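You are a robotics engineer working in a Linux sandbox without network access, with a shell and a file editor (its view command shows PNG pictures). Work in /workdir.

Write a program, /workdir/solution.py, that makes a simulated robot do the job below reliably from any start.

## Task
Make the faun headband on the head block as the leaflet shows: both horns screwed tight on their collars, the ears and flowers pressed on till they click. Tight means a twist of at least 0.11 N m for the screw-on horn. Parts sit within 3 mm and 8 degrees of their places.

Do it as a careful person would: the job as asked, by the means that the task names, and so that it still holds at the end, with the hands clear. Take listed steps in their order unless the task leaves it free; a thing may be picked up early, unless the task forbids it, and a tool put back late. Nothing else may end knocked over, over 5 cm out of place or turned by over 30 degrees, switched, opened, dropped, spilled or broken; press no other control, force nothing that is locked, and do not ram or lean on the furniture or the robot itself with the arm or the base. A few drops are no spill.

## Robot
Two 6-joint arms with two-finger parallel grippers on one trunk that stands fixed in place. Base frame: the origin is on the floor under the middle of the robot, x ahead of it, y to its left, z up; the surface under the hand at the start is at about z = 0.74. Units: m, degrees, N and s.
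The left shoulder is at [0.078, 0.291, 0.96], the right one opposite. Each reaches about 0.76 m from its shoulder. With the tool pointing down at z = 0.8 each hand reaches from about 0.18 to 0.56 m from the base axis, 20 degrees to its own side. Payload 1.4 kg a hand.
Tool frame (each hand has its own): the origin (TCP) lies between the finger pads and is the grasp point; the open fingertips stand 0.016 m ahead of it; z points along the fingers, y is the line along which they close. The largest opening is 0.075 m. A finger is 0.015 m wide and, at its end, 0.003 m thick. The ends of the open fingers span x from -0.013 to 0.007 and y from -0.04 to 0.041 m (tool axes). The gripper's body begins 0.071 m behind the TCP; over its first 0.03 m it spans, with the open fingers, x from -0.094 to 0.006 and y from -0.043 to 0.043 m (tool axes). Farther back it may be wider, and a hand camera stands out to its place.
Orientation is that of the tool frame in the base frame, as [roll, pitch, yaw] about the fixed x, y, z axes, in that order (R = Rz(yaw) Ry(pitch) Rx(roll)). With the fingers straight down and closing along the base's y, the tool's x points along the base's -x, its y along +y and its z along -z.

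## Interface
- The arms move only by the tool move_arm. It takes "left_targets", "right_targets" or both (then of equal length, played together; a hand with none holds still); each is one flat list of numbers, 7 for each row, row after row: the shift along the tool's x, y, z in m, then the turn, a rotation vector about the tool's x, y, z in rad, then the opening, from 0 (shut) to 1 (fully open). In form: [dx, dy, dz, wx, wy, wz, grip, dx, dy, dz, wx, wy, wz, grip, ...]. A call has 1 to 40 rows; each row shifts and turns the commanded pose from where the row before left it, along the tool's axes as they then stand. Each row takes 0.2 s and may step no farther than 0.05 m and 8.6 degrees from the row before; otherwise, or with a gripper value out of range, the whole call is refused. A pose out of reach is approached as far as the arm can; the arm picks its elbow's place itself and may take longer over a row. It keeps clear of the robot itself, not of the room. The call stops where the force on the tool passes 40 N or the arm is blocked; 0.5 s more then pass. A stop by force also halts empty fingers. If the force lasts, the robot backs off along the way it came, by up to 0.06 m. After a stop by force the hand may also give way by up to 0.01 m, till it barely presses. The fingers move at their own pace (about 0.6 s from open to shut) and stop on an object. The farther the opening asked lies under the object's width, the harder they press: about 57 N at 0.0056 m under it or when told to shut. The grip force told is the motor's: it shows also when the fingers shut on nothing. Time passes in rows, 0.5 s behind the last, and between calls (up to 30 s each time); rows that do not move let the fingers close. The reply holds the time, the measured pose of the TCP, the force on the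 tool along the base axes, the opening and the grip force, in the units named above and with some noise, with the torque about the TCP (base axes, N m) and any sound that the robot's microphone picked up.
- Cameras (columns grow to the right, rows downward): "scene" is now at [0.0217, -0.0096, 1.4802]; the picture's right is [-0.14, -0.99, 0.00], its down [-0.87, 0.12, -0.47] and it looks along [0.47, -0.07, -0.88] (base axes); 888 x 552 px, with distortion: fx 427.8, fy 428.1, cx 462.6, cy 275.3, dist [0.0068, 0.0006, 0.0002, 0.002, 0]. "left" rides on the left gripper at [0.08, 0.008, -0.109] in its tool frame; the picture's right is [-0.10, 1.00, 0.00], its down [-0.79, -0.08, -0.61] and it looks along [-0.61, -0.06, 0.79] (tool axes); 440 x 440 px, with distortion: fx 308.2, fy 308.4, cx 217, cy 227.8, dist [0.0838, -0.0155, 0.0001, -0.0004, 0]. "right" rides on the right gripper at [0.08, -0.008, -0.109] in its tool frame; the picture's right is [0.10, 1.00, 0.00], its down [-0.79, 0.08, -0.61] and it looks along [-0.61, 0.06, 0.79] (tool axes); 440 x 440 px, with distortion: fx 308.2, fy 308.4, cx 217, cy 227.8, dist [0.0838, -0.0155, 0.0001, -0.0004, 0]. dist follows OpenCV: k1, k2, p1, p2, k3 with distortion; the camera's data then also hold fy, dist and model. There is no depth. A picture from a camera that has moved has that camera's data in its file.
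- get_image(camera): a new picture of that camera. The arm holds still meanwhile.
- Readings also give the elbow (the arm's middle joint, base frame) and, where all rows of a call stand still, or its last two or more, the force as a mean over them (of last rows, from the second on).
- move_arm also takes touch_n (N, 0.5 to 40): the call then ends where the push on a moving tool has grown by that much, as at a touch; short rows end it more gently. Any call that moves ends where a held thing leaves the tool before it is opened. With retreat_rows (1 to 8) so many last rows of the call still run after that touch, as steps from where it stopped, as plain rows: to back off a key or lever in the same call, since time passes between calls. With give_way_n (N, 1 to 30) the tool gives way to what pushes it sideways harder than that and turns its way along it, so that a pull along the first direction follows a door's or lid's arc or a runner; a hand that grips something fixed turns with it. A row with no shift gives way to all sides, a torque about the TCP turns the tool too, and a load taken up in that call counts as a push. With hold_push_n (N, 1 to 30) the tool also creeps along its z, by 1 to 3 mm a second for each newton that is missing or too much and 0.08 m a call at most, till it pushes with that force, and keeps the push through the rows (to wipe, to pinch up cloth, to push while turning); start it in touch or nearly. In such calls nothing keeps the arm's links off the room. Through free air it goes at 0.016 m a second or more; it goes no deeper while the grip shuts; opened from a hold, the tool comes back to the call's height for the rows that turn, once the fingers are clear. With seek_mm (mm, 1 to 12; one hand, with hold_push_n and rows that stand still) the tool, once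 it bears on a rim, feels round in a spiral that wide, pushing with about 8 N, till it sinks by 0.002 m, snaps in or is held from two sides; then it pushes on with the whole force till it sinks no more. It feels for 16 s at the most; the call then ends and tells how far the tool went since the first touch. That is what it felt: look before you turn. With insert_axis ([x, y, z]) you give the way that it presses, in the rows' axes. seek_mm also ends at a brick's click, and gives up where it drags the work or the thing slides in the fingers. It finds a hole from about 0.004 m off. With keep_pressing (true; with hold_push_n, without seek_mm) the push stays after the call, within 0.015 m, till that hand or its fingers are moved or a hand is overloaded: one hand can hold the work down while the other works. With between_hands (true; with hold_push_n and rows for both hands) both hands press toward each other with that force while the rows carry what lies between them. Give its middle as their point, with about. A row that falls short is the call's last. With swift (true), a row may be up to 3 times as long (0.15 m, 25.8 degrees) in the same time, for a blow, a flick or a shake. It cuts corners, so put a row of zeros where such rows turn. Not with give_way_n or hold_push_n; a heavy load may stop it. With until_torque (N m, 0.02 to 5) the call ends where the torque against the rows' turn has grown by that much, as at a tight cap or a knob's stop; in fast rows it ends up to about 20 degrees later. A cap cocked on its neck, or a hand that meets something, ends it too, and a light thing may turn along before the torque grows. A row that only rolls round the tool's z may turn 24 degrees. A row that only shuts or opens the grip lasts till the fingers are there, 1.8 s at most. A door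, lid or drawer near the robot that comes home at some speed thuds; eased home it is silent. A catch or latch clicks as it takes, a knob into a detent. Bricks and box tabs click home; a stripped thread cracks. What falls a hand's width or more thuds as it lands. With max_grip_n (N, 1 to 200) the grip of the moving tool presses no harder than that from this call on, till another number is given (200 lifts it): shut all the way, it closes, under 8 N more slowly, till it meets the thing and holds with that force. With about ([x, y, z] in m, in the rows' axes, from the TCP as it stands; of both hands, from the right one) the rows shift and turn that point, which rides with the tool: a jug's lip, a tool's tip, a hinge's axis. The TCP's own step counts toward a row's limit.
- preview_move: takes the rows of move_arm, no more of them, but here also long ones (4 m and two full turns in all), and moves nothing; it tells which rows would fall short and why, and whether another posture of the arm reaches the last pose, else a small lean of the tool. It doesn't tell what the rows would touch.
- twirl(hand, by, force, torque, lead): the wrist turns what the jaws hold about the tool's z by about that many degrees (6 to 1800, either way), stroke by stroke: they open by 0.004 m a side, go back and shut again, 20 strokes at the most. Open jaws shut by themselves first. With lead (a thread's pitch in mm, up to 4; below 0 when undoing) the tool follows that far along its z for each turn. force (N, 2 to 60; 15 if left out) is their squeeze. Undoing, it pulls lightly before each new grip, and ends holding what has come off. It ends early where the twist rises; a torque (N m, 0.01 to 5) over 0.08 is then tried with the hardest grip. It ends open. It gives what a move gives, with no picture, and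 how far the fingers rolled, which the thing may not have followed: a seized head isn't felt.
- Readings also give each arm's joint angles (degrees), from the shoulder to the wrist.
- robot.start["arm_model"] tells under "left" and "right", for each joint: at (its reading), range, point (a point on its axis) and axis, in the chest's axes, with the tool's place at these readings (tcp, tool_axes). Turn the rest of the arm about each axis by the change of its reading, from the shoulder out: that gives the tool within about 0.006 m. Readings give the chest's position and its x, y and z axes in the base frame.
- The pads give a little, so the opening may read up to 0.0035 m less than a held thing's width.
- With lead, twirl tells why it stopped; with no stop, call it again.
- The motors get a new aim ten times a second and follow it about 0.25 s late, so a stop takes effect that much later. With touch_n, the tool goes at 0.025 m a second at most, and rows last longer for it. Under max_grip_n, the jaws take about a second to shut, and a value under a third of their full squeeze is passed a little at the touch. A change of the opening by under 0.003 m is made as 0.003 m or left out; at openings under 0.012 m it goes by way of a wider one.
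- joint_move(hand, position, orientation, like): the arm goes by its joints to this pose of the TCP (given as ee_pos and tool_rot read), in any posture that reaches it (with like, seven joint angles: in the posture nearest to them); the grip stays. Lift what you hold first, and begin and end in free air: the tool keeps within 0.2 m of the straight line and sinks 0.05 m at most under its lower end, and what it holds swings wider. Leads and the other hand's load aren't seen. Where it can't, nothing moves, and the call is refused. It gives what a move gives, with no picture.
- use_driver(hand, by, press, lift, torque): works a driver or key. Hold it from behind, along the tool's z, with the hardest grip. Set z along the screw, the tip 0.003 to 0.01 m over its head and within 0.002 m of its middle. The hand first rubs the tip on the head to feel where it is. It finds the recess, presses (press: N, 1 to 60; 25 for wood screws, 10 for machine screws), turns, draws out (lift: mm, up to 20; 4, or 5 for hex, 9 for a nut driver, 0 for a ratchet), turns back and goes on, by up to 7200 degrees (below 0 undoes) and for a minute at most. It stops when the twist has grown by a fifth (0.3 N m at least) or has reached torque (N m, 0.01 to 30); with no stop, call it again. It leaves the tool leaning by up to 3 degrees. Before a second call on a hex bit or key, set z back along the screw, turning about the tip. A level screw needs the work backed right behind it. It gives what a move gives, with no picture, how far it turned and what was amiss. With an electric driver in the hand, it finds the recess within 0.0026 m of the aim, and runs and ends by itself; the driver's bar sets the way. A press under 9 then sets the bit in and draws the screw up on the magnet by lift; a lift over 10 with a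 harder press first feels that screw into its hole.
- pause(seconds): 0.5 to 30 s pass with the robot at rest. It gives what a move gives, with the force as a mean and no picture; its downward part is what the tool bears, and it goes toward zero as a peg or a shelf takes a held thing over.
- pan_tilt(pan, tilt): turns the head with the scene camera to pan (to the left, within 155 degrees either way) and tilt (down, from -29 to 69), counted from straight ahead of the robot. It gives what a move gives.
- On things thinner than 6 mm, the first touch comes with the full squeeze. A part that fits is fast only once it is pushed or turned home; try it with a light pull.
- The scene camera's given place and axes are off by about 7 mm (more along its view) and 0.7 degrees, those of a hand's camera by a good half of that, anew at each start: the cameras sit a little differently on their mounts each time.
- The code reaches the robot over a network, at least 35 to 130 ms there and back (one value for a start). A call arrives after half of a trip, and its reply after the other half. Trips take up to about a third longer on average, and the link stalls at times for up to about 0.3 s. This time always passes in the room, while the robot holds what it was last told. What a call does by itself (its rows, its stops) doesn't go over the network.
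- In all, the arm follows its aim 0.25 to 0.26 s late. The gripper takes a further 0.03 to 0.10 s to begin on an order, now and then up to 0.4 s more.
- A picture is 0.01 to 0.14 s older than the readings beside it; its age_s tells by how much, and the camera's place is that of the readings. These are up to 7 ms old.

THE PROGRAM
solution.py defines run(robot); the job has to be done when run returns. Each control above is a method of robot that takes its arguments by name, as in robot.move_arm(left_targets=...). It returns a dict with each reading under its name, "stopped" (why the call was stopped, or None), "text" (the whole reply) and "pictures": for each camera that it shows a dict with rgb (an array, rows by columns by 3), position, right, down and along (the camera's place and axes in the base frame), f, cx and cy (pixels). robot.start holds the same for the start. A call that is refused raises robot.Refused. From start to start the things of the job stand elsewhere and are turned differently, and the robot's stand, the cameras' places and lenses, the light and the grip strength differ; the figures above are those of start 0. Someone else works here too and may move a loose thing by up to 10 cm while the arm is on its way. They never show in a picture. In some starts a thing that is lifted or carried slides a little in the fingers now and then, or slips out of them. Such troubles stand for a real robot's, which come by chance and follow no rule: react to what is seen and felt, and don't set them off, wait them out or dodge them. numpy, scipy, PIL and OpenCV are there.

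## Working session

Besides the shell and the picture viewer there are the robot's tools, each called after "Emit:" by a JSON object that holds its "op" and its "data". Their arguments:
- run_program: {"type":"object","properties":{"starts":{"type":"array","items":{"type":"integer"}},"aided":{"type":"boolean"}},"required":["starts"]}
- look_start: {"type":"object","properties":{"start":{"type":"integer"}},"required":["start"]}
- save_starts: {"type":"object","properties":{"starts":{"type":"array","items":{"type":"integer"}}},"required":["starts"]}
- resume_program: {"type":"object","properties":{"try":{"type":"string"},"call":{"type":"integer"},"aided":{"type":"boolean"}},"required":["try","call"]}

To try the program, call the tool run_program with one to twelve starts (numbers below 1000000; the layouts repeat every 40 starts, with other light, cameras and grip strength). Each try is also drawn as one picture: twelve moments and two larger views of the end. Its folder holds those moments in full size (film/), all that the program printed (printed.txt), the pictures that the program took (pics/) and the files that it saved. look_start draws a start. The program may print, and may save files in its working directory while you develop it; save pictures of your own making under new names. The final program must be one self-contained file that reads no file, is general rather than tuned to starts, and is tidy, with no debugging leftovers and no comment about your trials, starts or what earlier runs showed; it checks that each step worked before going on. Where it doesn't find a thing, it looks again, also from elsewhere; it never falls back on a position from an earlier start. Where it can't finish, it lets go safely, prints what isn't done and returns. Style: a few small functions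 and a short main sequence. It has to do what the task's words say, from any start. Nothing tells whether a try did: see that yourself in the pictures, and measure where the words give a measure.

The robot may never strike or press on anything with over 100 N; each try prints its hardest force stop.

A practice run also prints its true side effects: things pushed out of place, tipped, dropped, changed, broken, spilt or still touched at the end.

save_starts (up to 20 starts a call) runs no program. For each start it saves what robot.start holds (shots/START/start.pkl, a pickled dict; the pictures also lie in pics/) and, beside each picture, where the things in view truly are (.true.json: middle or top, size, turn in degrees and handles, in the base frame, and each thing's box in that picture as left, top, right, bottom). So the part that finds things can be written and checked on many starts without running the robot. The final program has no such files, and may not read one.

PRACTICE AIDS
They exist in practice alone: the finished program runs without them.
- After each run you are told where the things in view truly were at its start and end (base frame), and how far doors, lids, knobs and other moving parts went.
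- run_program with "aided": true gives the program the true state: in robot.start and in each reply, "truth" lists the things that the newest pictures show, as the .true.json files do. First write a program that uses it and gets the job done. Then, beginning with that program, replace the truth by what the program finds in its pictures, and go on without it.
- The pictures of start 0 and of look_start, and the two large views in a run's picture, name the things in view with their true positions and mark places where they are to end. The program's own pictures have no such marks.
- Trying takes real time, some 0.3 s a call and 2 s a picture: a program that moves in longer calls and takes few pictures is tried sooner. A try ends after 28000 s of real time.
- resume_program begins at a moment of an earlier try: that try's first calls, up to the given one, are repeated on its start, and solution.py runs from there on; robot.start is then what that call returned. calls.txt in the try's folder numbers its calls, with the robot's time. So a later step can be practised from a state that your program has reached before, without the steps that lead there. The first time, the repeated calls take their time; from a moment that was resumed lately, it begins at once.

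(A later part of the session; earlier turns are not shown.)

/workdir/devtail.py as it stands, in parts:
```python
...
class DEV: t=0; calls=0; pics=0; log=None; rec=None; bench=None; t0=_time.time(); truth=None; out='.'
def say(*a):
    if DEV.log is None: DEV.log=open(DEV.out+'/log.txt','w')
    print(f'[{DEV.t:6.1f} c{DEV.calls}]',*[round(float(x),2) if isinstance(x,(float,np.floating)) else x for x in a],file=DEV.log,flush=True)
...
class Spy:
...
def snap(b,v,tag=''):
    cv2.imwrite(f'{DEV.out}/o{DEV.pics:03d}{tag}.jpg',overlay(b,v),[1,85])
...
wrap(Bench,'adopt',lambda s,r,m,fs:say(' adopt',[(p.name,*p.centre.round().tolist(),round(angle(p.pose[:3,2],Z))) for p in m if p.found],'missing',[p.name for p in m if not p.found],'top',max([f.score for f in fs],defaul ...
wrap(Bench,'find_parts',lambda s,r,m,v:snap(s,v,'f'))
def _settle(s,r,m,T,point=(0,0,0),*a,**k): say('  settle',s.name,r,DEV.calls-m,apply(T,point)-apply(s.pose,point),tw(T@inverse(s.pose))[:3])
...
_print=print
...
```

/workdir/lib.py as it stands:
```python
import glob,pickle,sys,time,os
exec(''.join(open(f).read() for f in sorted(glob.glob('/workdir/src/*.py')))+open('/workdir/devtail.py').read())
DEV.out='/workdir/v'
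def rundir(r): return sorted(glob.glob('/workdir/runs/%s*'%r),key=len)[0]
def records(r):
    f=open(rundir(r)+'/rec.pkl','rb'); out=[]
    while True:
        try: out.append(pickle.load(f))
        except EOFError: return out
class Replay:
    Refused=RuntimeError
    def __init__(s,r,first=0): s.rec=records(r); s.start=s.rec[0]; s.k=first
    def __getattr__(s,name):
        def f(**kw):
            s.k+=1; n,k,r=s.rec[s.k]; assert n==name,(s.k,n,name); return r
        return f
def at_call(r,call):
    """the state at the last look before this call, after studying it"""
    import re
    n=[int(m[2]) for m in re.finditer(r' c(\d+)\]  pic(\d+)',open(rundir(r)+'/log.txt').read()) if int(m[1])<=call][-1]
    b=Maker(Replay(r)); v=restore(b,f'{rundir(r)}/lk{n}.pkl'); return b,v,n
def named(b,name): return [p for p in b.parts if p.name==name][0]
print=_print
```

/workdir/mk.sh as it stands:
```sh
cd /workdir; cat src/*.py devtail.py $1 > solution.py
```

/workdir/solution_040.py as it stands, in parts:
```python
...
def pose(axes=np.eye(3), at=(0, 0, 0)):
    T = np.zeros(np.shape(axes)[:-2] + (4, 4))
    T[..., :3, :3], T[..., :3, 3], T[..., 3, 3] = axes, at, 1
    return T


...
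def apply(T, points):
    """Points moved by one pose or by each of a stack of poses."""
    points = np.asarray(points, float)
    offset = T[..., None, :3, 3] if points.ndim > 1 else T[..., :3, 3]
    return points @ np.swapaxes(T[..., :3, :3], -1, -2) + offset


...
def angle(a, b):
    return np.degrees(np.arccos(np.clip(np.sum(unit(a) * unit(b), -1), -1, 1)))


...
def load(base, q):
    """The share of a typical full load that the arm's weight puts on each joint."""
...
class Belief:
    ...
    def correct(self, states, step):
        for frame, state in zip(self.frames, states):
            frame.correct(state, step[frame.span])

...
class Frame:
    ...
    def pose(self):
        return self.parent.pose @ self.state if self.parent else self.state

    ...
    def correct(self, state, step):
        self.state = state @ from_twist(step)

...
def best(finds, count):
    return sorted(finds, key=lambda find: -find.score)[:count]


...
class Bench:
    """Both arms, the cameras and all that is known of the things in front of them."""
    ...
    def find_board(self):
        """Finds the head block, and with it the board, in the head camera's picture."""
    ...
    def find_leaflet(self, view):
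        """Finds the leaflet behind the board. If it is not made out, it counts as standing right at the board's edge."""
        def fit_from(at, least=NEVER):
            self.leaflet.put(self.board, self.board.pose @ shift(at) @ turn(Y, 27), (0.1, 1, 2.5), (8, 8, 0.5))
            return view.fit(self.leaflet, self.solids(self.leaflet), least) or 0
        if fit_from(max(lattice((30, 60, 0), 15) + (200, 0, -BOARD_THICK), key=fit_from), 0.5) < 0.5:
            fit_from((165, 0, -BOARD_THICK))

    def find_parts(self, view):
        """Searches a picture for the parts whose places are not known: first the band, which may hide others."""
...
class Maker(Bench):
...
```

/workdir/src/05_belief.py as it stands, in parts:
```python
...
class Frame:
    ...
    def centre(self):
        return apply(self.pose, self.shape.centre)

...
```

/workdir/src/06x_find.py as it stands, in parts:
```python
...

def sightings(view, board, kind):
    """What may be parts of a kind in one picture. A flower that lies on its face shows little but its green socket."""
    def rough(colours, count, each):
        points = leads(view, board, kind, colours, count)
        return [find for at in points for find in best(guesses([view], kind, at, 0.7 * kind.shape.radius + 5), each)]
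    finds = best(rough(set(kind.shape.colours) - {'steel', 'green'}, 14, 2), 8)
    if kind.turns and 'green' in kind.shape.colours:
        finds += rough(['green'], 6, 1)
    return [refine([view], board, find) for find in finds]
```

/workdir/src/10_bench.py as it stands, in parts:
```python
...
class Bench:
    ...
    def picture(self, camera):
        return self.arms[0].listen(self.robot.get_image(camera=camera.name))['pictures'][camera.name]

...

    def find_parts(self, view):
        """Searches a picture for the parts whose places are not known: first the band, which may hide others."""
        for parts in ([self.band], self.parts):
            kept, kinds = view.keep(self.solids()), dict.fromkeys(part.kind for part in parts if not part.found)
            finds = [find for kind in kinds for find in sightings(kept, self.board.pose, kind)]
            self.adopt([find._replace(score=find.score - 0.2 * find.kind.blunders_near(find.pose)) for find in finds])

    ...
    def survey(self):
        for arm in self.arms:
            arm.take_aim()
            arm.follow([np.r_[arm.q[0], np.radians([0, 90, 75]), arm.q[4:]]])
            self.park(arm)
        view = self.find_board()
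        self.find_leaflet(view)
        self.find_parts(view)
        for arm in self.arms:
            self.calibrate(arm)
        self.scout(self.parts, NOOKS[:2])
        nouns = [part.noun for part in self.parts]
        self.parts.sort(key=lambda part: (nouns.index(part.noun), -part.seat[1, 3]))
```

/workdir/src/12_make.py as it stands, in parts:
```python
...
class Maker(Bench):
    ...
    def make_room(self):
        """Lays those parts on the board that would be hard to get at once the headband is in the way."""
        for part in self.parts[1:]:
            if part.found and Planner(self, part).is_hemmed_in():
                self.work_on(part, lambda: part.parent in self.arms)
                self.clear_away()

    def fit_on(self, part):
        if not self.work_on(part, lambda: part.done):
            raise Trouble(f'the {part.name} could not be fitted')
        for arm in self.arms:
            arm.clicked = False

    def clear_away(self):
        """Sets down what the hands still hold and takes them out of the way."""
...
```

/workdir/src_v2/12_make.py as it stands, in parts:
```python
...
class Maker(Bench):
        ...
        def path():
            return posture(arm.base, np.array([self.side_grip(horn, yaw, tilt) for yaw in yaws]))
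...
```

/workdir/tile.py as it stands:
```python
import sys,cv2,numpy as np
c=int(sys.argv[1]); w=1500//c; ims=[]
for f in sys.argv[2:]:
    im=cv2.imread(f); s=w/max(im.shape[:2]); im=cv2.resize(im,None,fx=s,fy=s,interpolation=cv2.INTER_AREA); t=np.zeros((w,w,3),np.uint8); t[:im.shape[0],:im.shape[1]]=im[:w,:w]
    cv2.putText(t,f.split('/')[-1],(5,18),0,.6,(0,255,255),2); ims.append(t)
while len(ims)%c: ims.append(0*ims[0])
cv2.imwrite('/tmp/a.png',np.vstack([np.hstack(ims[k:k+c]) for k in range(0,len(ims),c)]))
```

```bash
cd /workdir && export OMP_NUM_THREADS=1; for d in src_0*; do echo -n "$d:$(ls $d | wc -l) "; done; echo; wc solution_040.py; diff <(cat src/*.py) solution_040.py | grep -c '^[<>]'; ls runs/019_start2 | head -8; ls runs/*/lk1.pkl; cat > /tmp/w.py <<'E'
import sys; sys.path.insert(0,'/workdir')
from lib import *
d=rundir('043_start152'); x=pickle.load(open(d+'/lk1.pkl','rb')); pic={**x[3],'rgb':cv2.imdecode(x[3]['rgb'],1)}
class R:
    def pan_tilt(s,**k): pass
    def get_image(s,camera): return {'text':'','pictures':{camera:pic}}
r=R(); r.start=pickle.load(open(d+'/rec.pkl','rb')); b=Maker(r)
for a,dd in zip(b.arms,[f for f in x[1] if 'read' in f]): a.read=dd['read']; a.correct(a.state,np.zeros(42))
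v=b.find_board(); b.find_leaflet(v)
old=Bench.adopt
def ad(s,fs):
    for k in dict.fromkeys(f.kind for f in fs):
        print([p.noun for p in s.parts if p.kind is k][0],[(round(float(f.score),2),*apply(f.pose,k.shape.centre)[:2].round().tolist(),round(angle(f.pose[:3,2],Z))) for f in best([f for f in fs if f.kind is k],7)])
    old(s,fs)
Bench.adopt=ad; b.find_parts(v)
E
python /tmp/w.py
```

```text
src_021:14 src_023:14 src_024:14 src_025:0 src_026:0 src_032:0 src_034:0 src_035:0 src_038:0 src_039:0 src_040:0 
  2171  13559 112771 solution_040.py
42
calls.txt
film.png
log.txt
o001f.jpg
o004.jpg
o005.jpg
o006.jpg
o007.jpg
runs/023_start0/lk1.pkl
runs/023_start1/lk1.pkl
runs/023_start10/lk1.pkl
runs/023_start11/lk1.pkl
runs/023_start13/lk1.pkl
runs/023_start2/lk1.pkl
runs/023_start3/lk1.pkl
runs/023_start4/lk1.pkl
runs/023_start5/lk1.pkl
runs/023_start6/lk1.pkl
runs/023_start7/lk1.pkl
runs/023_start9/lk1.pkl
runs/024_start2/lk1.pkl
runs/024_start7/lk1.pkl
runs/043_start152/lk1.pkl
headband [(0.78, 435.0, 102.0, 1), (0.78, 434.0, 102.0, 1), (0.35, 430.0, 110.0, 3), (0.35, 431.0, 109.0, 3), (0.14, 542.0, 94.0, 4), (0.14, 553.0, 81.0, 5), (0.1, 446.0, -89.0, 92)]
collar [(0.98, 282.0, -134.0, 17), (0.97, 281.0, -134.0, 15), (0.96, 281.0, -134.0, 16), (0.96, 381.0, -367.0, 12), (0.95, 282.0, -134.0, 9), (0.93, 381.0, -366.0, 11)]
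horn [(0.75, 470.0, -409.0, 98), (0.67, 420.0, -228.0, 96), (0.65, 416.0, -225.0, 99), (0.63, 464.0, -401.0, 97), (0.63, 416.0, -225.0, 99), (0.62, 412.0, -222.0, 100), (0.3, 527.0, 250.0, 5)]
ear [(0.91, 368.0, 260.0, 90), (0.67, 278.0, -348.0, 103), (0.66, 278.0, -348.0, 103), (0.55, 276.0, -344.0, 108), (0.55, 276.0, -344.0, 108), (0.46, 371.0, 261.0, 89), (0.13, 439.0, -195.0, 95)]
ear [(0.87, 273.0, -348.0, 79), (0.87, 273.0, -348.0, 79), (0.7, 372.0, 257.0, 97), (0.4, 371.0, 262.0, 90), (0.36, 277.0, -350.0, 89), (0.34, 277.0, -347.0, 87), (0.14, 435.0, -194.0, 89)]
pink rose [(0.81, 285.0, 292.0, 3), (0.6, 406.0, -488.0, 73), (0.6, 291.0, 297.0, 69), (0.59, 403.0, -489.0, 74), (0.18, 582.0, -189.0, 91), (0.17, 387.0, -358.0, 177), (0.16, 379.0, -352.0, 143)]
daisy [(0.78, 411.0, 309.0, 3), (0.46, 420.0, 315.0, 65), (0.19, 627.0, 213.0, 64), (0.18, 379.0, -351.0, 140), (0.18, 627.0, 211.0, 63), (0.17, 627.0, 211.0, 64), (0.17, 626.0, 211.0, 62)]
sunflower [(0.34, 269.0, -128.0, 138), (0.33, 414.0, 179.0, 66), (0.32, 420.0, 186.0, 139), (0.29, 388.0, -361.0, 177), (0.28, 387.0, -359.0, 178), (0.27, 271.0, -125.0, 139), (0.26, 269.0, -136.0, 138)]
red rose [(0.52, 397.0, -478.0, 3), (0.52, 285.0, 292.0, 2), (0.51, 285.0, 292.0, 2), (0.44, 583.0, -187.0, 67), (0.4, 582.0, -190.0, 71), (0.39, 403.0, -489.0, 68), (0.34, 291.0, 297.0, 69)]
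```

```bash
cd /workdir && export OMP_NUM_THREADS=1; python - <<'E'
def sub(f,a,b):
    s=open(f).read(); assert s.count(a)==1,(f,a,s.count(a)); open(f,'w').write(s.replace(a,b))
F,B='src/06x_find.py','src/10_bench.py'
sub(F,'''def sightings(view, board, kind):
    """What may be parts of a kind in one picture. A flower that lies on its face shows little but its green socket."""''','''def sightings(view, board, kind, sockets):
    """What may be parts of a kind in one picture. So many green spots are tried as sockets of flowers that lie on their faces."""''')
sub(F,"rough(['green'], 6, 1)","rough(['green'], sockets, 1)")
sub(B,"def find_parts(self, view):","def find_parts(self, view, sockets=6):")
sub(B,"sightings(kept, self.board.pose, kind)","sightings(kept, self.board.pose, kind, sockets)")
sub(B,'''        self.find_leaflet(view)
        self.find_parts(view)''','''        self.find_leaflet(view)
        self.find_parts(view, sockets=0)''')
sub('devtail.py',"lambda s,r,m,v:snap(s,v,'f')","lambda s,r,m,v,**k:snap(s,v,'f')")
E
cat > t8.py <<'E'
def run(robot):
    DEV.cap=18
    try:
        b=Maker(Spy(robot)); b.survey()
        say('FOUND',[(p.name,*p.centre[:2].round().astype(int).tolist(),round(float(p.found),2)) for p in b.parts])
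        b.make_room(); b.fit_on(b.band); b.fit_on([p for p in b.parts if p.name=='left ear'][0]); b.clear_away()
    except Cap: _print('TIMECAP')
    except Exception: say(_tb.format_exc()); _print(_tb.format_exc()[-200:])
E
sed -i 's/b.find_parts(v)$/b.find_parts(v,sockets=0); b.find_parts(v)/' /tmp/w.py; python /tmp/w.py | cut -c1-150 | tail -4; sh mk.sh t8.py
```

```text
daisy [(0.78, 411.0, 309.0, 3), (0.46, 420.0, 315.0, 65), (0.19, 627.0, 213.0, 64), (0.18, 627.0, 211.0, 63), (0.17, 627.0, 211.0, 64), (0.17, 626.0, 
sunflower [(0.33, 414.0, 179.0, 66), (0.32, 420.0, 186.0, 139), (0.22, 474.0, -412.0, 86), (0.21, 473.0, -412.0, 88), (0.15, 365.0, 70.0, 89), (0.13, 
red rose [(0.52, 397.0, -478.0, 3), (0.52, 285.0, 292.0, 2), (0.51, 285.0, 292.0, 2), (0.44, 583.0, -187.0, 67), (0.4, 582.0, -190.0, 71), (0.39, 403.
daisy [(0.24, 366.0, 67.0, 90), (0.2, 276.0, -127.0, 90), (0.19, 627.0, 213.0, 64), (0.19, 379.0, -351.0, 140), (0.18, 627.0, 211.0, 63), (0.17, 627.0
```

Emit:
{"op": "run_program", "data": {"starts": [72,112,66,68,56,61,63,42], "aided": true}}

```text
start 72: the program ran to its end; ended at 465 s after 194 calls; force stops 0; side effects: none; picture: runs/044_start72/film.png
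truly, at the start (base frame, m): vine headband middle [0.435, 0.098, 0.815], turned -174.0 degrees; moss collar middle [0.285, -0.134, 0.75], turned -172.0 degrees; moss collar middle [0.384, -0.366, 0.754], turned -123.0 degrees; screw-on horn middle [0.424, -0.226, 0.761], turned -164.0 degrees; left faun ear middle [0.368, 0.26, 0.754], turned 25.0 degrees; screw-on horn middle [0.471, -0.405, 0.761], turned 19.0 degrees; right faun ear middle [0.277, -0.349, 0.747], turned 124.0 degrees; red rose middle [0.573, -0.183, 0.752], turned 32.0 degrees; white daisy middle [0.41, 0.309, 0.761], turned -60.0 degrees; white daisy middle [0.597, -0.09, 0.756], turned 101.0 degrees; pink rose middle [0.285, 0.291, 0.752], turned 130.0 degrees; pink rose middle [0.401, -0.478, 0.761], turned 155.0 degrees; yellow sunflower middle [0.416, 0.181, 0.761], turned 61.0 degrees; head block middle [0.43, -0.075, 0.824], turned -90.0 degrees; headband board middle [0.43, -0.075, 0.754], turned -90.0 degrees
truly, at the end (base frame, m): vine headband middle [0.41, -0.074, 0.855], turned -90.0 degrees; moss collar middle [0.284, -0.134, 0.75], turned -172.0 degrees; moss collar middle [0.384, -0.366, 0.754], turned -123.0 degrees; screw-on horn middle [0.424, -0.226, 0.761], turned -164.0 degrees; left faun ear middle [0.429, 0.04, 0.88], turned -89.0 degrees; screw-on horn middle [0.471, -0.405, 0.761], turned 19.0 degrees; right faun ear middle [0.277, -0.349, 0.746], turned 124.0 degrees; red rose middle [0.471, -0.24, 0.763], turned -18.0 degrees; white daisy middle [0.41, 0.309, 0.761], turned -60.0 degrees; white daisy middle [0.597, -0.09, 0.756], turned 101.0 degrees; pink rose middle [0.285, 0.291, 0.752], turned 130.0 degrees; pink rose middle [0.401, -0.478, 0.761], turned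 155.0 degrees; yellow sunflower middle [0.416, 0.181, 0.761], turned 61.0 degrees; dial thermometer middle [0.538, -0.605, 0.801], turned -90.0 degrees; filling funnel middle [0.538, -0.7, 0.808], turned -90.0 degrees

start 112: the program ran to its end; ended at 431 s after 172 calls; force stops 0; side effects: none; picture: runs/044_start112/film.png
truly, at the start (base frame, m): vine headband middle [0.435, 0.098, 0.815], turned -174.0 degrees; moss collar middle [0.285, -0.134, 0.75], turned -172.0 degrees; moss collar middle [0.384, -0.366, 0.754], turned -123.0 degrees; screw-on horn middle [0.424, -0.227, 0.761], turned -164.0 degrees; left faun ear middle [0.368, 0.26, 0.754], turned 25.0 degrees; screw-on horn middle [0.471, -0.406, 0.761], turned 19.0 degrees; right faun ear middle [0.277, -0.349, 0.747], turned 124.0 degrees; red rose middle [0.573, -0.183, 0.752], turned 32.0 degrees; white daisy middle [0.41, 0.309, 0.761], turned -60.0 degrees; white daisy middle [0.597, -0.09, 0.756], turned 101.0 degrees; pink rose middle [0.285, 0.291, 0.752], turned 130.0 degrees; pink rose middle [0.401, -0.478, 0.761], turned 155.0 degrees; yellow sunflower middle [0.416, 0.181, 0.761], turned 61.0 degrees; head block middle [0.43, -0.075, 0.824], turned -90.0 degrees; headband board middle [0.43, -0.075, 0.754], turned -90.0 degrees
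truly, at the end (base frame, m): vine headband middle [0.41, -0.074, 0.855], turned -90.0 degrees; moss collar middle [0.284, -0.134, 0.75], turned -172.0 degrees; moss collar middle [0.384, -0.366, 0.754], turned -123.0 degrees; screw-on horn middle [0.424, -0.227, 0.761], turned -164.0 degrees; left faun ear middle [0.431, 0.04, 0.88], turned -91.0 degrees; screw-on horn middle [0.471, -0.406, 0.761], turned 19.0 degrees; right faun ear middle [0.277, -0.349, 0.746], turned 124.0 degrees; red rose middle [0.573, -0.183, 0.752], turned 32.0 degrees; white daisy middle [0.41, 0.309, 0.761], turned -60.0 degrees; white daisy middle [0.597, -0.09, 0.756], turned 101.0 degrees; pink rose middle [0.285, 0.291, 0.752], turned 130.0 degrees; pink rose middle [0.401, -0.478, 0.761], turned 155.0 degrees; yellow sunflower middle [0.416, 0.181, 0.761], turned 61.0 degrees; dial thermometer middle [0.538, -0.605, 0.801], turned -90.0 degrees; filling funnel middle [0.538, -0.7, 0.808], turned -90.0 degrees

start 66: the program ran to its end; ended at 499 s after 234 calls; force stops 0; side effects: none; picture: runs/044_start66/film.png
truly, at the start (base frame, m): vine headband middle [0.487, 0.432, 0.815], turned -51.0 degrees; moss collar middle [0.296, -0.257, 0.754], turned -53.0 degrees; moss collar middle [0.495, -0.151, 0.754], turned -98.0 degrees; screw-on horn middle [0.596, 0.024, 0.752], turned 100.0 degrees; left faun ear middle [0.278, 0.284, 0.749], turned 49.0 degrees; screw-on horn middle [0.524, -0.223, 0.761], turned 170.0 degrees; right faun ear middle [0.383, -0.236, 0.754], turned -102.0 degrees; red rose middle [0.301, 0.017, 0.761], turned -13.0 degrees; white daisy middle [0.507, 0.243, 0.761], turned 92.0 degrees; white daisy middle [0.345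, 0.224, 0.761], turned -78.0 degrees; pink rose middle [0.316, 0.133, 0.761], turned 25.0 degrees; pink rose middle [0.432, -0.045, 0.761], turned -171.0 degrees; yellow sunflower middle [0.286, 0.426, 0.752], turned -65.0 degrees; dial thermometer middle [0.538, -0.455, 0.801], turned -90.0 degrees; filling funnel middle [0.538, -0.55, 0.808], turned -90.0 degrees; head block middle [0.43, 0.075, 0.824], turned -90.0 degrees
truly, at the end (base frame, m): vine headband middle [0.411, 0.075, 0.855], turned -90.0 degrees; moss collar middle [0.296, -0.257, 0.754], turned -53.0 degrees; moss collar middle [0.495, -0.151, 0.754], turned -98.0 degrees; screw-on horn middle [0.596, 0.024, 0.752], turned 100.0 degrees; left faun ear middle [0.43, 0.19, 0.88], turned -90.0 degrees; screw-on horn middle [0.524, -0.223, 0.761], turned 170.0 degrees; right faun ear middle [0.383, -0.236, 0.754], turned -102.0 degrees; red rose middle [0.301, 0.017, 0.761], turned -13.0 degrees; white daisy middle [0.345, 0.224, 0.761], turned -78.0 degrees; pink rose middle [0.316, 0.133, 0.761], turned 25.0 degrees; pink rose middle [0.432, -0.045, 0.761], turned -171.0 degrees; yellow sunflower middle [0.286, 0.426, 0.752], turned -65.0 degrees; dial thermometer middle [0.538, -0.455, 0.801], turned -90.0 degrees; filling funnel middle [0.538, -0.55, 0.808], turned -90.0 degrees; brown pellet cup middle [0.535, -0.67, 0.779], turned -90.0 degrees

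start 68: the program ran to its end; ended at 450 s after 191 calls; force stops 0; side effects: none; picture: runs/044_start68/film.png
truly, at the start (base frame, m): vine headband middle [0.569, 0.283, 0.815], turned 95.0 degrees; moss collar middle [0.353, -0.07, 0.754], turned 65.0 degrees; moss collar middle [0.455, -0.444, 0.754], turned 113.0 degrees; screw-on horn middle [0.611, 0.082, 0.762], turned 92.0 degrees; left faun ear middle [0.415, 0.378, 0.754], turned -22.0 degrees; screw-on horn middle [0.425, -0.292, 0.761], turned -48.0 degrees; right faun ear middle [0.459, -0.39, 0.754], turned -10.0 degrees; red rose middle [0.385, -0.356, 0.762], turned 92.0 degrees; white daisy middle [0.385, 0.124, 0.761], turned -3.0 degrees; pink rose middle [0.474, -0.299, 0.761], turned -110.0 degrees; yellow sunflower middle [0.481, 0.146, 0.761], turned 66.0 degrees; head block middle [0.48, -0.025, 0.824], turned -90.0 degrees; headband board middle [0.48, -0.025, 0.754], turned -90.0 degrees
truly, at the end (base frame, m): vine headband middle [0.46, -0.025, 0.855], turned -90.0 degrees; moss collar middle [0.353, -0.07, 0.754], turned 65.0 degrees; moss collar middle [0.455, -0.444, 0.754], turned 113.0 degrees; screw-on horn middle [0.611, 0.082, 0.762], turned 92.0 degrees; left faun ear middle [0.481, 0.09, 0.88], turned -93.0 degrees; screw-on horn middle [0.425, -0.292, 0.761], turned -48.0 degrees; right faun ear middle [0.459, -0.39, 0.754], turned -10.0 degrees; red rose middle [0.384, -0.357, 0.762], turned 93.0 degrees; white daisy middle [0.385, 0.124, 0.761], turned -3.0 degrees; white daisy middle [0.567, -0.351, 0.761], turned -45.0 degrees; pink rose middle [0.593, -0.042, 0.761], turned 81.0 degrees; pink rose middle [0.474, -0.299, 0.761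], turned -110.0 degrees; yellow sunflower middle [0.481, 0.146, 0.761], turned 66.0 degrees; dial thermometer middle [0.588, -0.555, 0.801], turned -90.0 degrees; filling funnel middle [0.588, -0.65, 0.808], turned -90.0 degrees

start 56: the program ran to its end; ended at 478 s after 213 calls; force stops 0; side effects: none; picture: runs/044_start56/film.png
truly, at the start (base frame, m): vine headband middle [0.451, 0.463, 0.811], turned -92.0 degrees; moss collar middle [0.452, 0.236, 0.754], turned -123.0 degrees; moss collar middle [0.285, -0.22, 0.751], turned 173.0 degrees; screw-on horn middle [0.572, -0.184, 0.758], turned -100.0 degrees; left faun ear middle [0.344, 0.504, 0.751], turned -130.0 degrees; screw-on horn middle [0.333, -0.151, 0.761], turned -173.0 degrees; right faun ear middle [0.323, -0.358, 0.748], turned 25.0 degrees; red rose middle [0.405, -0.326, 0.761], turned 125.0 degrees; white daisy middle [0.616, 0.231, 0.752], turned -34.0 degrees; white daisy middle [0.382, -0.253, 0.761], turned 60.0 degrees; pink rose middle [0.529, 0.344, 0.761], turned 92.0 degrees; pink rose middle [0.353, -0.09, 0.761], turned -59.0 degrees; yellow sunflower middle [0.541, 0.273, 0.761], turned 17.0 degrees; head block middle [0.43, 0.075, 0.824], turned -90.0 degrees; headband board middle [0.43, 0.075, 0.754], turned -90.0 degrees
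truly, at the end (base frame, m): vine headband middle [0.41, 0.075, 0.855], turned -90.0 degrees; moss collar middle [0.452, 0.236, 0.754], turned -123.0 degrees; moss collar middle [0.285, -0.22, 0.751], turned 173.0 degrees; screw-on horn middle [0.574, -0.181, 0.758], turned -100.0 degrees; left faun ear middle [0.43, 0.19, 0.88], turned -89.0 degrees; screw-on horn middle [0.333, -0.151, 0.761], turned -173.0 degrees; right faun ear middle [0.323, -0.358, 0.748], turned 25.0 degrees; red rose middle [0.405, -0.326, 0.761], turned 125.0 degrees; white daisy middle [0.616, 0.231, 0.752], turned -34.0 degrees; white daisy middle [0.382, -0.253, 0.761], turned 60.0 degrees; pink rose middle [0.529, 0.344, 0.761], turned 92.0 degrees; pink rose middle [0.353, -0.09, 0.761], turned -59.0 degrees; yellow sunflower middle [0.541, 0.273, 0.761], turned 17.0 degrees; dial thermometer middle [0.538, -0.455, 0.801], turned -90.0 degrees; filling funnel middle [0.538, -0.55, 0.808], turned -90.0 degrees; brown pellet cup middle [0.535, -0.67, 0.779], turned -90.0 degrees

start 61: the program ran to its end; ended at 400 s after 161 calls; force stops 0; side effects: none; picture: runs/044_start61/film.png
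truly, at the start (base frame, m): vine headband middle [0.541, 0.221, 0.815], turned -103.0 degrees; moss collar middle [0.341, 0.054, 0.752], turned -88.0 degrees; moss collar middle [0.342, -0.23, 0.753], turned 121.0 degrees; screw-on horn middle [0.493, -0.377, 0.761], turned -180.0 degrees; left faun ear middle [0.449, 0.468, 0.745], turned -6.0 degrees; screw-on horn middle [0.46, -0.269, 0.761], turned -71.0 degrees; right faun ear middle [0.502, -0.318, 0.754], turned -174.0 degrees; red rose middle [0.42, 0.153, 0.761], turned -163.0 degrees; white daisy middle [0.488, 0.396, 0.761], turned -133.0 degrees; white daisy middle [0.363, 0.172, 0.761], turned 27.0 degrees; pink rose middle [0.458, 0.233, 0.761], turned 106.0 degrees; pink rose middle [0.368, -0.329, 0.761], turned -167.0 degrees; yellow sunflower middle [0.627, -0.017, 0.752], turned -97.0 degrees; head block middle [0.48, 0.025, 0.824], turned -90.0 degrees; headband board middle [0.48, 0.025, 0.754], turned -90.0 degrees
truly, at the end (base frame, m): vine headband middle [0.46, 0.025, 0.855], turned -90.0 degrees; moss collar middle [0.34, 0.054, 0.752], turned -88.0 degrees; moss collar middle [0.342, -0.23, 0.753], turned 121.0 degrees; screw-on horn middle [0.493, -0.377, 0.761], turned -179.0 degrees; left faun ear middle [0.481, 0.14, 0.88], turned -90.0 degrees; screw-on horn middle [0.46, -0.269, 0.761], turned -71.0 degrees; right faun ear middle [0.502, -0.318, 0.754], turned -174.0 degrees; red rose middle [0.42, 0.153, 0.761], turned -163.0 degrees; white daisy middle [0.488, 0.396, 0.761], turned -133.0 degrees; white daisy middle [0.363, 0.172, 0.761], turned 27.0 degrees; pink rose middle [0.458, 0.233, 0.761], turned 106.0 degrees; pink rose middle [0.368, -0.329, 0.761], turned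 -167.0 degrees; yellow sunflower middle [0.627, -0.017, 0.752], turned -97.0 degrees; dial thermometer middle [0.588, -0.505, 0.801], turned -90.0 degrees; filling funnel middle [0.588, -0.6, 0.808], turned -90.0 degrees
left ear: the right arm finds no clear way

start 63: the program ran to its end; ended at 525 s after 214 calls; force stops 0; side effects: none; picture: runs/044_start63/film.png
truly, at the start (base frame, m): vine headband middle [0.483, 0.431, 0.811], turned -164.0 degrees; moss collar middle [0.272, -0.045, 0.754], turned -2.0 degrees; moss collar middle [0.247, -0.19, 0.754], turned -117.0 degrees; screw-on horn middle [0.334, -0.157, 0.761], turned 84.0 degrees; left faun ear middle [0.358, 0.25, 0.754], turned -60.0 degrees; screw-on horn middle [0.21, 0.021, 0.752], turned -177.0 degrees; right faun ear middle [0.304, -0.337, 0.754], turned -127.0 degrees; red rose middle [0.419, -0.3, 0.761], turned 68.0 degrees; white daisy middle [0.359, 0.318, 0.761], turned -152.0 degrees; white daisy middle [0.494, 0.096, 0.761], turned -101.0 degrees; pink rose middle [0.532, 0.005, 0.753], turned -97.0 degrees; pink rose middle [0.545, -0.078, 0.753], turned -91.0 degrees; yellow sunflower middle [0.504, 0.327, 0.761], turned 43.0 degrees; dial thermometer middle [0.488, -0.455, 0.801], turned -90.0 degrees; head block middle [0.38, 0.075, 0.824], turned -90.0 degrees; filling funnel middle [0.488, -0.55, 0.808], turned -90.0 degrees
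truly, at the end (base frame, m): vine headband middle [0.36, 0.075, 0.855], turned -90.0 degrees; moss collar middle [0.272, -0.045, 0.754], turned -2.0 degrees; moss collar middle [0.247, -0.19, 0.754], turned -117.0 degrees; screw-on horn middle [0.334, -0.157, 0.761], turned 84.0 degrees; left faun ear middle [0.381, 0.19, 0.88], turned -91.0 degrees; screw-on horn middle [0.21, 0.021, 0.752], turned -177.0 degrees; right faun ear middle [0.304, -0.337, 0.754], turned -127.0 degrees; red rose middle [0.419, -0.3, 0.761], turned 68.0 degrees; white daisy middle [0.359, 0.318, 0.761], turned -152.0 degrees; pink rose middle [0.532, 0.005, 0.753], turned -97.0 degrees; pink rose middle [0.545, -0.078, 0.753], turned -91.0 degrees; yellow sunflower middle [0.504, 0.327, 0.761], turned 42.0 degrees; dial thermometer middle [0.488, -0.455, 0.801], turned -90.0 degrees; filling funnel middle [0.488, -0.55, 0.808], turned -90.0 degrees; brown pellet cup middle [0.485, -0.67, 0.779], turned -90.0 degrees

start 42: the program ran to its end; ended at 573 s after 233 calls; force stops 0; side effects: fb ear0 is still touched; picture: runs/044_start42/film.png
truly, at the start (base frame, m): vine headband middle [0.564, 0.419, 0.811], turned -143.0 degrees; moss collar middle [0.4, -0.343, 0.754], turned -96.0 degrees; moss collar middle [0.598, -0.101, 0.754], turned 73.0 degrees; screw-on horn middle [0.574, -0.249, 0.761], turned -119.0 degrees; left faun ear middle [0.574, 0.229, 0.754], turned -31.0 degrees; screw-on horn middle [0.363, -0.148, 0.761], turned 126.0 degrees; right faun ear middle [0.493, -0.126, 0.754], turned -166.0 degrees; red rose middle [0.606, -0.014, 0.761], turned -179.0 degrees; white daisy middle [0.354, 0.083, 0.761], turned -134.0 degrees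; white daisy middle [0.626, -0.27, 0.752], turned -81.0 degrees; pink rose middle [0.382, -0.047, 0.761], turned -68.0 degrees; pink rose middle [0.494, -0.226, 0.761], turned 149.0 degrees; yellow sunflower middle [0.469, 0.275, 0.761], turned -70.0 degrees; head block middle [0.48, 0.075, 0.824], turned -90.0 degrees; headband board middle [0.48, 0.075, 0.754], turned -90.0 degrees; dial thermometer middle [0.588, -0.455, 0.801], turned -90.0 degrees
truly, at the end (base frame, m): vine headband middle [0.46, 0.076, 0.856], turned -90.0 degrees; moss collar middle [0.4, -0.343, 0.754], turned -96.0 degrees; moss collar middle [0.598, -0.101, 0.754], turned 73.0 degrees; screw-on horn middle [0.574, -0.249, 0.761], turned -119.0 degrees; left faun ear middle [0.479, 0.189, 0.883], turned -90.0 degrees; screw-on horn middle [0.364, -0.148, 0.761], turned 126.0 degrees; right faun ear middle [0.493, -0.127, 0.754], turned -166.0 degrees; red rose middle [0.606, -0.014, 0.761], turned -179.0 degrees; white daisy middle [0.354, 0.083, 0.761], turned -134.0 degrees; white daisy middle [0.626, -0.27, 0.752], turned -81.0 degrees; pink rose middle [0.382, -0.047, 0.761], turned -68.0 degrees; pink rose middle [0.494, -0.226, 0.761], turned 149.0 degrees; yellow sunflower middle [0.469, 0.275, 0.761], turned -70.0 degrees; head block middle [0.48, 0.075, 0.824], turned -90.0 degrees; headband board middle [0.48, 0.075, 0.754], turned -90.0 degrees; headband leaflet middle [0.759, 0.041, 0.873], turned -91.0 degrees
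TIMECAP
```

```bash
cd /workdir; for s in 72 112 68 56 42; do echo == $s; sed -n '1,/FOUND/p' runs/044_start$s/log.txt | grep "adopt\|FOUND" | tail -n +3 | cut -c1-520; done; for s in 66 42; do echo == $s; sed -n '/CHECKPOINT headband/,$p' runs/044_start$s/log.txt | grep -v "force\|settle\| pic" | cut -c1-170; done
```

```text
== 72
[ 135.0 c48]  adopt [] missing ['right daisy'] top 0
[ 135.0 c48]  adopt [('right daisy', 568.0, -148.0, 753.0, 3)] missing [] top 0.21
[ 153.2 c53]  adopt [] missing ['right daisy'] top 0.07
[ 159.6 c55]  adopt [] missing ['right daisy'] top 0
[ 159.6 c55]  adopt [] missing ['right daisy'] top 0.14
[ 159.6 c55] FOUND [('headband', 429, 101, 0.79), ('left collar', 276, -135, 0.92), ('right collar', 374, -368, 1.04), ('left horn', 415, -229, 0.76), ('right horn', 462, -408, 0.85), ('left ear', 364, 260, 0.91), ('right ear', 267, -350, 0.82), ('left pink rose', 281, 292, 0.84), ('right pink rose', 400, -483, 0.59), ('left daisy', 405, 309, 0.74), ('right daisy', 566, -150, 0.0), ('sunflower', 404, 181, 0.42), ('red rose', 574, -192, 0.45)]
== 112
[ 138.7 c49]  adopt [] missing ['right daisy'] top 0.07
[ 154.3 c54]  adopt [('sunflower', 412.0, 179.0, 762.0, 1)] missing ['right daisy'] top 0.61
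[ 165.4 c57]  adopt [] missing ['right daisy'] top 0
[ 165.4 c57]  adopt [('right daisy', 593.0, -93.0, 755.0, 103)] missing [] top 0.3
[ 181.0 c62]  adopt [('right daisy', 590.0, -94.0, 757.0, 137)] missing [] top 0.35
[ 181.0 c62] FOUND [('headband', 429, 100, 0.78), ('left collar', 276, -137, 1.02), ('right collar', 373, -369, 1.03), ('left horn', 411, -225, 0.66), ('right horn', 461, -409, 0.77), ('left ear', 364, 258, 0.84), ('right ear', 266, -350, 0.83), ('left pink rose', 282, 291, 0.85), ('right pink rose', 396, -488, 0.53), ('left daisy', 407, 308, 0.76), ('right daisy', 590, -94, 0.35), ('sunflower', 412, 179, 0.61), ('red rose', 574, -189, 0.54)]
== 68
[ 126.6 c47]  adopt [] missing ['right pink rose'] top 0
[ 126.6 c47]  adopt [('left pink rose', 596.0, -56.0, 761.0, 2)] missing [] top 1.0
[ 126.6 c47] FOUND [('headband', 583, 269, 0.65), ('left collar', 354, -78, 0.99), ('right collar', 449, -455, 0.98), ('left horn', 595, 65, 0.48), ('right horn', 422, -304, 0.73), ('left ear', 429, 368, 0.81), ('right ear', 453, -401, 0.74), ('left pink rose', 596, -56, 1.0), ('right pink rose', 477, -316, 0.57), ('left daisy', 390, 115, 0.67), ('right daisy', 562, -365, 0.6), ('sunflower', 481, 138, 0.54), ('red rose', 375, -363, 0.41)]
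== 56
[ 139.7 c48]  adopt [] missing ['right daisy'] top 0
[ 139.7 c48]  adopt [('left daisy', 623.0, 219.0, 756.0, 140)] missing [] top 0.29
[ 150.0 c52]  adopt [('left daisy', 628.0, 222.0, 753.0, 178)] missing [] top 0.4
[ 150.0 c52] FOUND [('headband', 462, 461, 0.77), ('left collar', 463, 232, 1.02), ('right collar', 287, -223, 0.98), ('left horn', 337, -153, 0.63), ('right horn', 576, -192, 0.78), ('left ear', 360, 504, 0.72), ('right ear', 323, -360, 0.66), ('left pink rose', 552, 345, 0.54), ('right pink rose', 356, -92, 0.64), ('left daisy', 628, 222, 0.4), ('right daisy', 384, -257, 0.73), ('sunflower', 561, 273, 0.47), ('red rose', 405, -330, 0.55)]
== 42
[ 135.7 c49]  adopt [('left daisy', 641.0, -257.0, 752.0, 4)] missing ['right daisy'] top 0.36
[ 148.2 c52]  adopt [] missing ['right daisy'] top 0
[ 148.2 c52]  adopt [] missing ['right daisy'] top 0.18
[ 167.2 c57]  adopt [('left daisy', 639.0, -257.0, 752.0, 4)] missing ['right daisy'] top 0.4
[ 178.8 c60]  adopt [] missing ['right daisy'] top 0
[ 178.8 c60]  adopt [('left daisy', 358.0, 90.0, 761.0, 2)] missing [] top 0.66
[ 178.8 c60] FOUND [('headband', 559, 435, 0.68), ('left collar', 606, -88, 0.95), ('right collar', 415, -337, 0.99), ('left horn', 374, -140, 0.73), ('right horn', 578, -236, 0.49), ('left ear', 573, 244, 0.82), ('right ear', 501, -115, 0.81), ('left pink rose', 389, -38, 0.68), ('right pink rose', 515, -219, 0.51), ('left daisy', 358, 90, 0.66), ('right daisy', 639, -256, 0.4), ('sunflower', 462, 283, 0.49), ('red rose', 613, -1, 0.55)]
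== 66
[ 198.2 c83] CHECKPOINT headband cpu 57 min 5
[ 214.9 c89]  adopt [('left ear', 284.0, 280.0, 749.0, 81)] missing [] top 0.79
[ 214.9 c89] PLAN left ear left w22 [-0.97  0.26  0.  ] table | left w22 [-0.87 -0.5   0.  ] air | right w37 [1.   0.02 0.  ] seat 0
[ 238.9 c97]   fingers left (0, 30) -> 20.5 26.7
[ 240.9 c99] GRABBED left ear left [ 0.1 -0.6  1.6 -0.2  1.5  0.4]
[ 240.9 c99] PLAN left ear left w22 [-0.96  0.29  0.01] table | left w22 [-0.87 -0.5   0.  ] air | right w37 [1.   0.02 0.  ] seat 0
[ 266.5 c110]  adopt [('left ear', 415.0, 290.0, 755.0, 91)] missing [] top 0.61
[ 266.5 c110] PLAN left ear left w22 [-0.87 -0.5   0.  ] air | right w37 [1.   0.02 0.  ] seat 0
[ 289.3 c118]   fingers left (0, 30) -> 20.5 28.1
[ 291.2 c120] GRABBED left ear left [ 0.7  1.5  0.9 -2.6 -0.1 -0.1]
[ 291.2 c120] PLAN left ear left w22 [-0.87 -0.49 -0.02] air | right w37 [1.   0.02 0.  ] seat 0
[ 312.4 c124] PLAN left ear right w37 [1.   0.02 0.  ] seat 0
[ 327.3 c133]   fingers right (0, 30) -> 34.0 27.2
[ 338.6 c139] GRABBED left ear right [-1.2 -3.4 -0.3  2.7  0.4  0.3]
[ 338.6 c139] PLAN left ear right w37 [ 1.    0.02 -0.06] seat 0
[ 350.0 c146]    off [-0.4 -0.1 -0.3  1.2 -0.3 15.1]
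[ 353.6 c150]    off [ 0.   0.  -0.2  1.  -0.4 13.4]
[ 356.2 c153]    off [ 0.6 -0.7 -0.2  0.3 -0.4 12.6]
[ 370.9 c156]   pushed [-0.04 -0.6  -2.94] [  0.73  -0.01 -10.16] [-0.3  0.3  0.3] 
[ 370.9 c158]    off [ 0.4 -0.3  0.2  1.   0.8  2.5]
[ 370.9 c158] LOWER left ear None [ 0.4 -0.3  0.2  1.   0.8  2.5] band [ 0.7 -0.3 -0.2  0.1 -0.6 -0.1] head [-0.5 -0.3  0.4]
[ 374.8 c162] IS_HOME left ear False [-0.6  5.8  1.   1.1  0.9  2.8] band [ 0.8 -0.2 -0.   0.1 -0.8 -0. ] head [-0.6 -0.5  0.4]
[ 374.8 c162] TOUCH left ear left 0 [ 0.97  0.01  0.22  0.22 -0.13 -0.97]
[ 385.9 c164]   fingers left (0,) -> 0.0 21.2
[ 403.7 c173]   pushed [-0.01 -0.17 -3.  ] [-1.57 -2.49 -0.55] [-0.1  0.2  0.2] 
[ 408.3 c176]   pushed [ -0.05  -0.79 -13.98] [ 2.54 -0.43 -0.34] [-0.  -0.1  0.1] 
[ 413.7 c179]   pushed [-0.01 -0.17 -3.  ] [-0.29  0.25  0.17] [ 0.1  0.  -0. ] 
[ 418.6 c182]   pushed [ -0.07  -0.96 -16.97] [-0.3 -0.3 -0.2] [-0.1 -0.1 -0. ] 
[ 423.4 c185]   pushed [-0.01 -0.17 -3.  ] [-0.26  0.17 -0.08] [0.  0.1 0. ] 
[ 428.3 c188]   pushed [ -0.09  -1.24 -21.96] [ 0.29  0.59 -0.08] [-0.  -0.1  0.1] 
[ 433.0 c191]   pushed [-0.01 -0.17 -3.  ] [-0.18 -0.25 -0.14] [ 0.1  0.  -0.1] 
[ 437.8 c194]   pushed [ -0.11  -1.58 -27.96] [ 1.17  0.9  -0.67] [-0.  -0.   0.2] 
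[ 441.6 c198] IS_HOME left ear False [ 2.3 -3.7  1.7 -0.5  1.2  2.6] band [ 0.3  0.  -0.1 -0.3 -0.3  0.6] head [-0.3  0.2  0. ]
[ 441.6 c198] TOUCH left ear left 0 [-0.68  0.7  -0.22  0.25 -0.07 -0.97]
[ 441.6 c198]   fingers left (0,) -> 0.0 21.6
[ 461.2 c208]   pushed [-0.01 -0.17 -3.  ] [-0.41 -0.77  0.19] [-0.3 -0.2  0.2] 
[ 465.6 c211]   pushed [ -0.06  -0.8  -13.98] [ 0.7  -0.57 -0.24] [-0.3 -0.6  0.1] 
[ 469.9 c214]   pushed [-0.01 -0.17 -3.  ] [-1.26 -0.07  0.04] [-0.2 -0.4  0.1] 
[ 474.1 c217]   pushed [ -0.07  -0.97 -16.97] [ 1.06 -0.02  0.15] [-0.1 -0.6  0. ] 
[ 478.3 c220]   pushed [-0.01 -0.17 -3.  ] [-0.6   0.13 -0.27] [-0.2 -0.2  0.2] 
[ 482.6 c223]   pushed [ -0.09  -1.26 -21.96] [ 1.29 -1.08 -0.26] [-0.4 -0.4  0. ] 
[ 486.9 c226]   pushed [-0.01 -0.17 -3.  ] [-1.79 -0.13  0.18] [-0.2 -0.1 -0. ] 
[ 490.0 c228]   TEXT move_arm None ['heard: snap']
[ 491.4 c229]   pushed [ -0.11  -1.6  -27.95] [ 0.04  0.91 -1.37] [-0.1 -0.2  0.1] heard: snap
[ 494.2 c233] IS_HOME left ear True [ 0.7 -0.3  1.2 -0.3  0.6  0.3] band [-0.2  0.1 -0.   0.2 -1.   0.4] head [-0.5  0.2 -0.1]
[ 494.2 c233] CHECKPOINT left ear cpu 130 min 17
== 42
[ 247.9 c100] CHECKPOINT headband cpu 59 min 6
[ 268.9 c106]  adopt [('left ear', 575.0, 243.0, 753.0, 92)] missing [] top 0.77
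[ 268.9 c106] PLAN left ear left w22 [-0.97 -0.26  0.  ] table | left w22 [-0.71  0.71  0.  ] table | right w22 [-0.87  0.5   0.  ] air | left w37 [ 0.27 -0.85 -0.45] sea
[ 297.1 c118]   fingers left (0, 30) -> 20.6 25.5
[ 299.2 c120] GRABBED left ear left [ 0.9  1.7  2.5 -2.9 -0.3  0.2]
[ 299.2 c120] PLAN left ear left w22 [-0.98 -0.22 -0.03] table | left w22 [-0.71  0.71  0.  ] table | right w22 [-0.87  0.5   0.  ] air | left w37 [ 0.27 -0.85 -0.45] sea
[ 330.8 c131]  adopt [('left ear', 458.0, 366.0, 753.0, 90)] missing [] top 0.85
[ 330.8 c131] PLAN left ear left w22 [-0.71  0.71  0.  ] table | right w22 [-0.87  0.5   0.  ] air | left w37 [ 0.27 -0.85 -0.45] seat 0
[ 353.8 c139]   fingers left (0, 30) -> 20.6 30.9
[ 355.9 c141] GRABBED left ear left [-0.3 -2.3 -0.5  0.3  2.3 -0.3]
[ 355.9 c141] PLAN left ear left w22 [-0.71  0.7   0.03] table | right w22 [-0.87  0.5   0.  ] air | left w37 [ 0.27 -0.85 -0.45] seat 0
[ 398.9 c153]  adopt [('left ear', 453.0, -194.0, 754.0, 91)] missing [] top 0.86
[ 398.9 c153] PLAN left ear right w22 [-0.97  0.26  0.  ] air | left w37 [ 0.27 -0.85 -0.45] seat 0
[ 423.0 c163]   fingers right (0, 30) -> 20.6 26.1
[ 425.1 c165] GRABBED left ear right [-0.8  1.2  1.2 -0.1  0.8  0.1]
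[ 425.1 c165] PLAN left ear right w22 [-0.96  0.28 -0.02] air | left w37 [ 0.27 -0.85 -0.45] seat 0
[ 446.1 c170] PLAN left ear left w37 [ 0.27 -0.85 -0.45] seat 0
[ 462.6 c180]   fingers left (0, 30) -> 33.8 31.0
[ 473.3 c186] GRABBED left ear left [-0.2  1.8  1.7 -0.4 -0.2  0.1]
[ 473.3 c186] PLAN left ear left w37 [ 0.26 -0.86 -0.44] seat 0
[ 494.5 c195]    off [ 0.5 -0.3 -1.5 -0.7 -0.1 17.1]
[ 497.6 c198]    off [ 0.8 -0.2 -1.4  0.2 -0.1 12.3]
[ 512.7 c201]   pushed [-0.   -0.6  -2.94] [ -1.23   1.06 -10.63] [0.8 0.2 0. ] 
[ 512.7 c203]    off [ 0.9 -1.1 -1.6 -0.2  0.2  1.1]
[ 512.7 c203] LOWER left ear None [ 0.9 -1.1 -1.6 -0.2  0.2  1.1] band [-0.2 -0.2  0.  -0.1 -0.2 -0.2] head [ 0.2  0.2 -0.3]
[ 517.5 c207] IS_HOME left ear True [ 1.   4.9  1.1 -0.1 -0.2  1.7] band [-0.1 -0.1  0.1 -0.1 -0.1 -0.2] head [ 0.1  0.2 -0.3]
[ 517.5 c207] TOUCH left ear left 0 [ 0.95 -0.24  0.22  0.18 -0.18 -0.97]
[ 531.1 c210]   fingers left (0,) -> 0.0 33.6
[ 549.2 c219]   pushed [-0.   -0.18 -2.99] [-2.03 -1.96 -0.97] [-0.2 -0.3 -0. ] 
[ 554.2 c222]   pushed [ -0.01  -0.83 -13.98] [ 0.27 -0.75 -0.72] [-0.3 -0.6 -0.1] 
[ 559.1 c225]   pushed [-0.   -0.18 -2.99] [0.15 0.69 0.25] [-0.2 -0.7  0.1] 
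[ 564.1 c228]   pushed [ -0.01  -1.01 -16.97] [ 0.61 -1.03 -0.43] [-0.4 -1.  -0.1] 
[ 569.0 c231]   pushed [-0.   -0.18 -2.99] [-0.09  0.91  0.42] [-0.2 -0.7  0. ] 
[ 572.5 c234] TIMECAP
```

```bash
cd /workdir && export OMP_NUM_THREADS=1; d=runs/044_start72; sed -n '1,/CHECKPOINT headband/p' $d/log.txt | grep -v "settle\|force" | sed -n '17,42p' | cut -c1-200; for s in 72 112 68 56 61 63; do echo -n "$s pushes: "; sed -n '/TOUCH left ear left 0/,$p' runs/044_start$s/log.txt | grep -c pushed; done; ls $d/*f.jpg; python tile.py 3 $(ls $d/o02[0-6]*.jpg | head -9)
```

```text
[ 135.0 c48]  pic20 left fix [-0.1 -0.   0.2  0.5  0.4  2.7] head:0.97 board:1.00 red rose:0.80
[ 135.0 c48]  adopt [] missing ['right daisy'] top 0
[ 135.0 c48]  adopt [('right daisy', 568.0, -148.0, 753.0, 3)] missing [] top 0.21
[ 148.2 c51]  pic21 right fix [ 0.7  0.2  0.5  0.8 -1.7  4.4] head:1.00 board:1.00 Lhorn:0.89 Rdaisy:0.17 red rose:0.60
[ 153.2 c53]  pic22 right fix [-0.   0.3  0.2  1.2  0.7  0.5] head:1.00 board:0.88 Lhorn:0.97 Rdaisy:0.43 red rose:0.39
[ 153.2 c53]  adopt [] missing ['right daisy'] top 0.07
[ 159.6 c55]  pic23 right fix [ 0.1 -0.3 -0.1 -1.5 -0.1 -0.9] head:1.00 board:1.00 Lcollar:0.92
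[ 159.6 c55]  adopt [] missing ['right daisy'] top 0
[ 159.6 c55]  adopt [] missing ['right daisy'] top 0.14
[ 159.6 c55] CHECKPOINT survey
[ 159.6 c55] FOUND [('headband', 429, 101, 0.79), ('left collar', 276, -135, 0.92), ('right collar', 374, -368, 1.04), ('left horn', 415, -229, 0.76), ('right horn', 462, -408, 0.85), ('left ear', 364
[ 174.0 c57]  pic24 right fix [-0.1  0.   0.1  0.   0.6 -0.3] head:1.00 board:0.96 Lhorn:0.66 red rose:0.56
[ 177.3 c59]  pic25 right fix [ 0.1  0.1 -0.2  1.  -0.   0.9] head:0.86 board:0.96 Lhorn:0.88 red rose:0.43
[ 177.3 c59]  adopt [('red rose', 566.0, -187.0, 752.0, 0)] missing ['right daisy'] top 0.87
[ 177.3 c59] PLAN red rose right w27.0 [ 0.48  0.13 -0.87] seat 120
[ 187.4 c62]  pic26 right fix [-0.   0.1 -0.1  0.5  0.7 -0. ] head:1.00 board:0.95 red rose:0.95
[ 190.4 c65]  pic27 right fix [ 0.   0.1 -0.   0.6 -0.   0.3] board:0.92 red rose:0.91
[ 193.5 c67]   fingers right (0, 30) -> 26.2 28.4
[ 195.5 c69]  pic28 right fix [-0.   0.1  0.   0.5  0.   0.2] board:1.00 red rose:0.92
[ 195.5 c69] GRABBED red rose right [-0.5  0.9  0.5 -0.6 -0.1  0.1]
[ 203.0 c71]  pic29 right fix [-0.1  0.1  0.   0.6  0.8  0.2] head:1.00 board:0.98 red rose:0.86 Lhorn:0.75
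[ 218.8 c78]  pic30 left fix [-0.1 -0.1 -0.   0.   0.4  0.2] head:0.94 board:0.97 headband:0.94 sunflower:0.47
[ 231.9 c82]  pic31 right fix [-0.   0.5  0.1  2.3 -0.4  0.5] head:0.88 board:0.91 headband:0.91 sunflower:0.39
[ 231.9 c82]  adopt [('headband', 429.0, 100.0, 816.0, 0)] missing ['right daisy'] top 0.71
[ 231.9 c82] PLAN headband right w6 [ 0.    0.71 -0.71] seat 0
[ 244.0 c85]  pic32 right fix [ 0.3  0.1 -0.2  0.9 -1.4  1.3] head:1.00 board:0.90 headband:0.93
72 pushes: 2
112 pushes: 2
68 pushes: 2
56 pushes: 2
61 pushes: 2
63 pushes: 2
runs/044_start72/o001f.jpg
runs/044_start72/o020f.jpg
runs/044_start72/o023f.jpg
```

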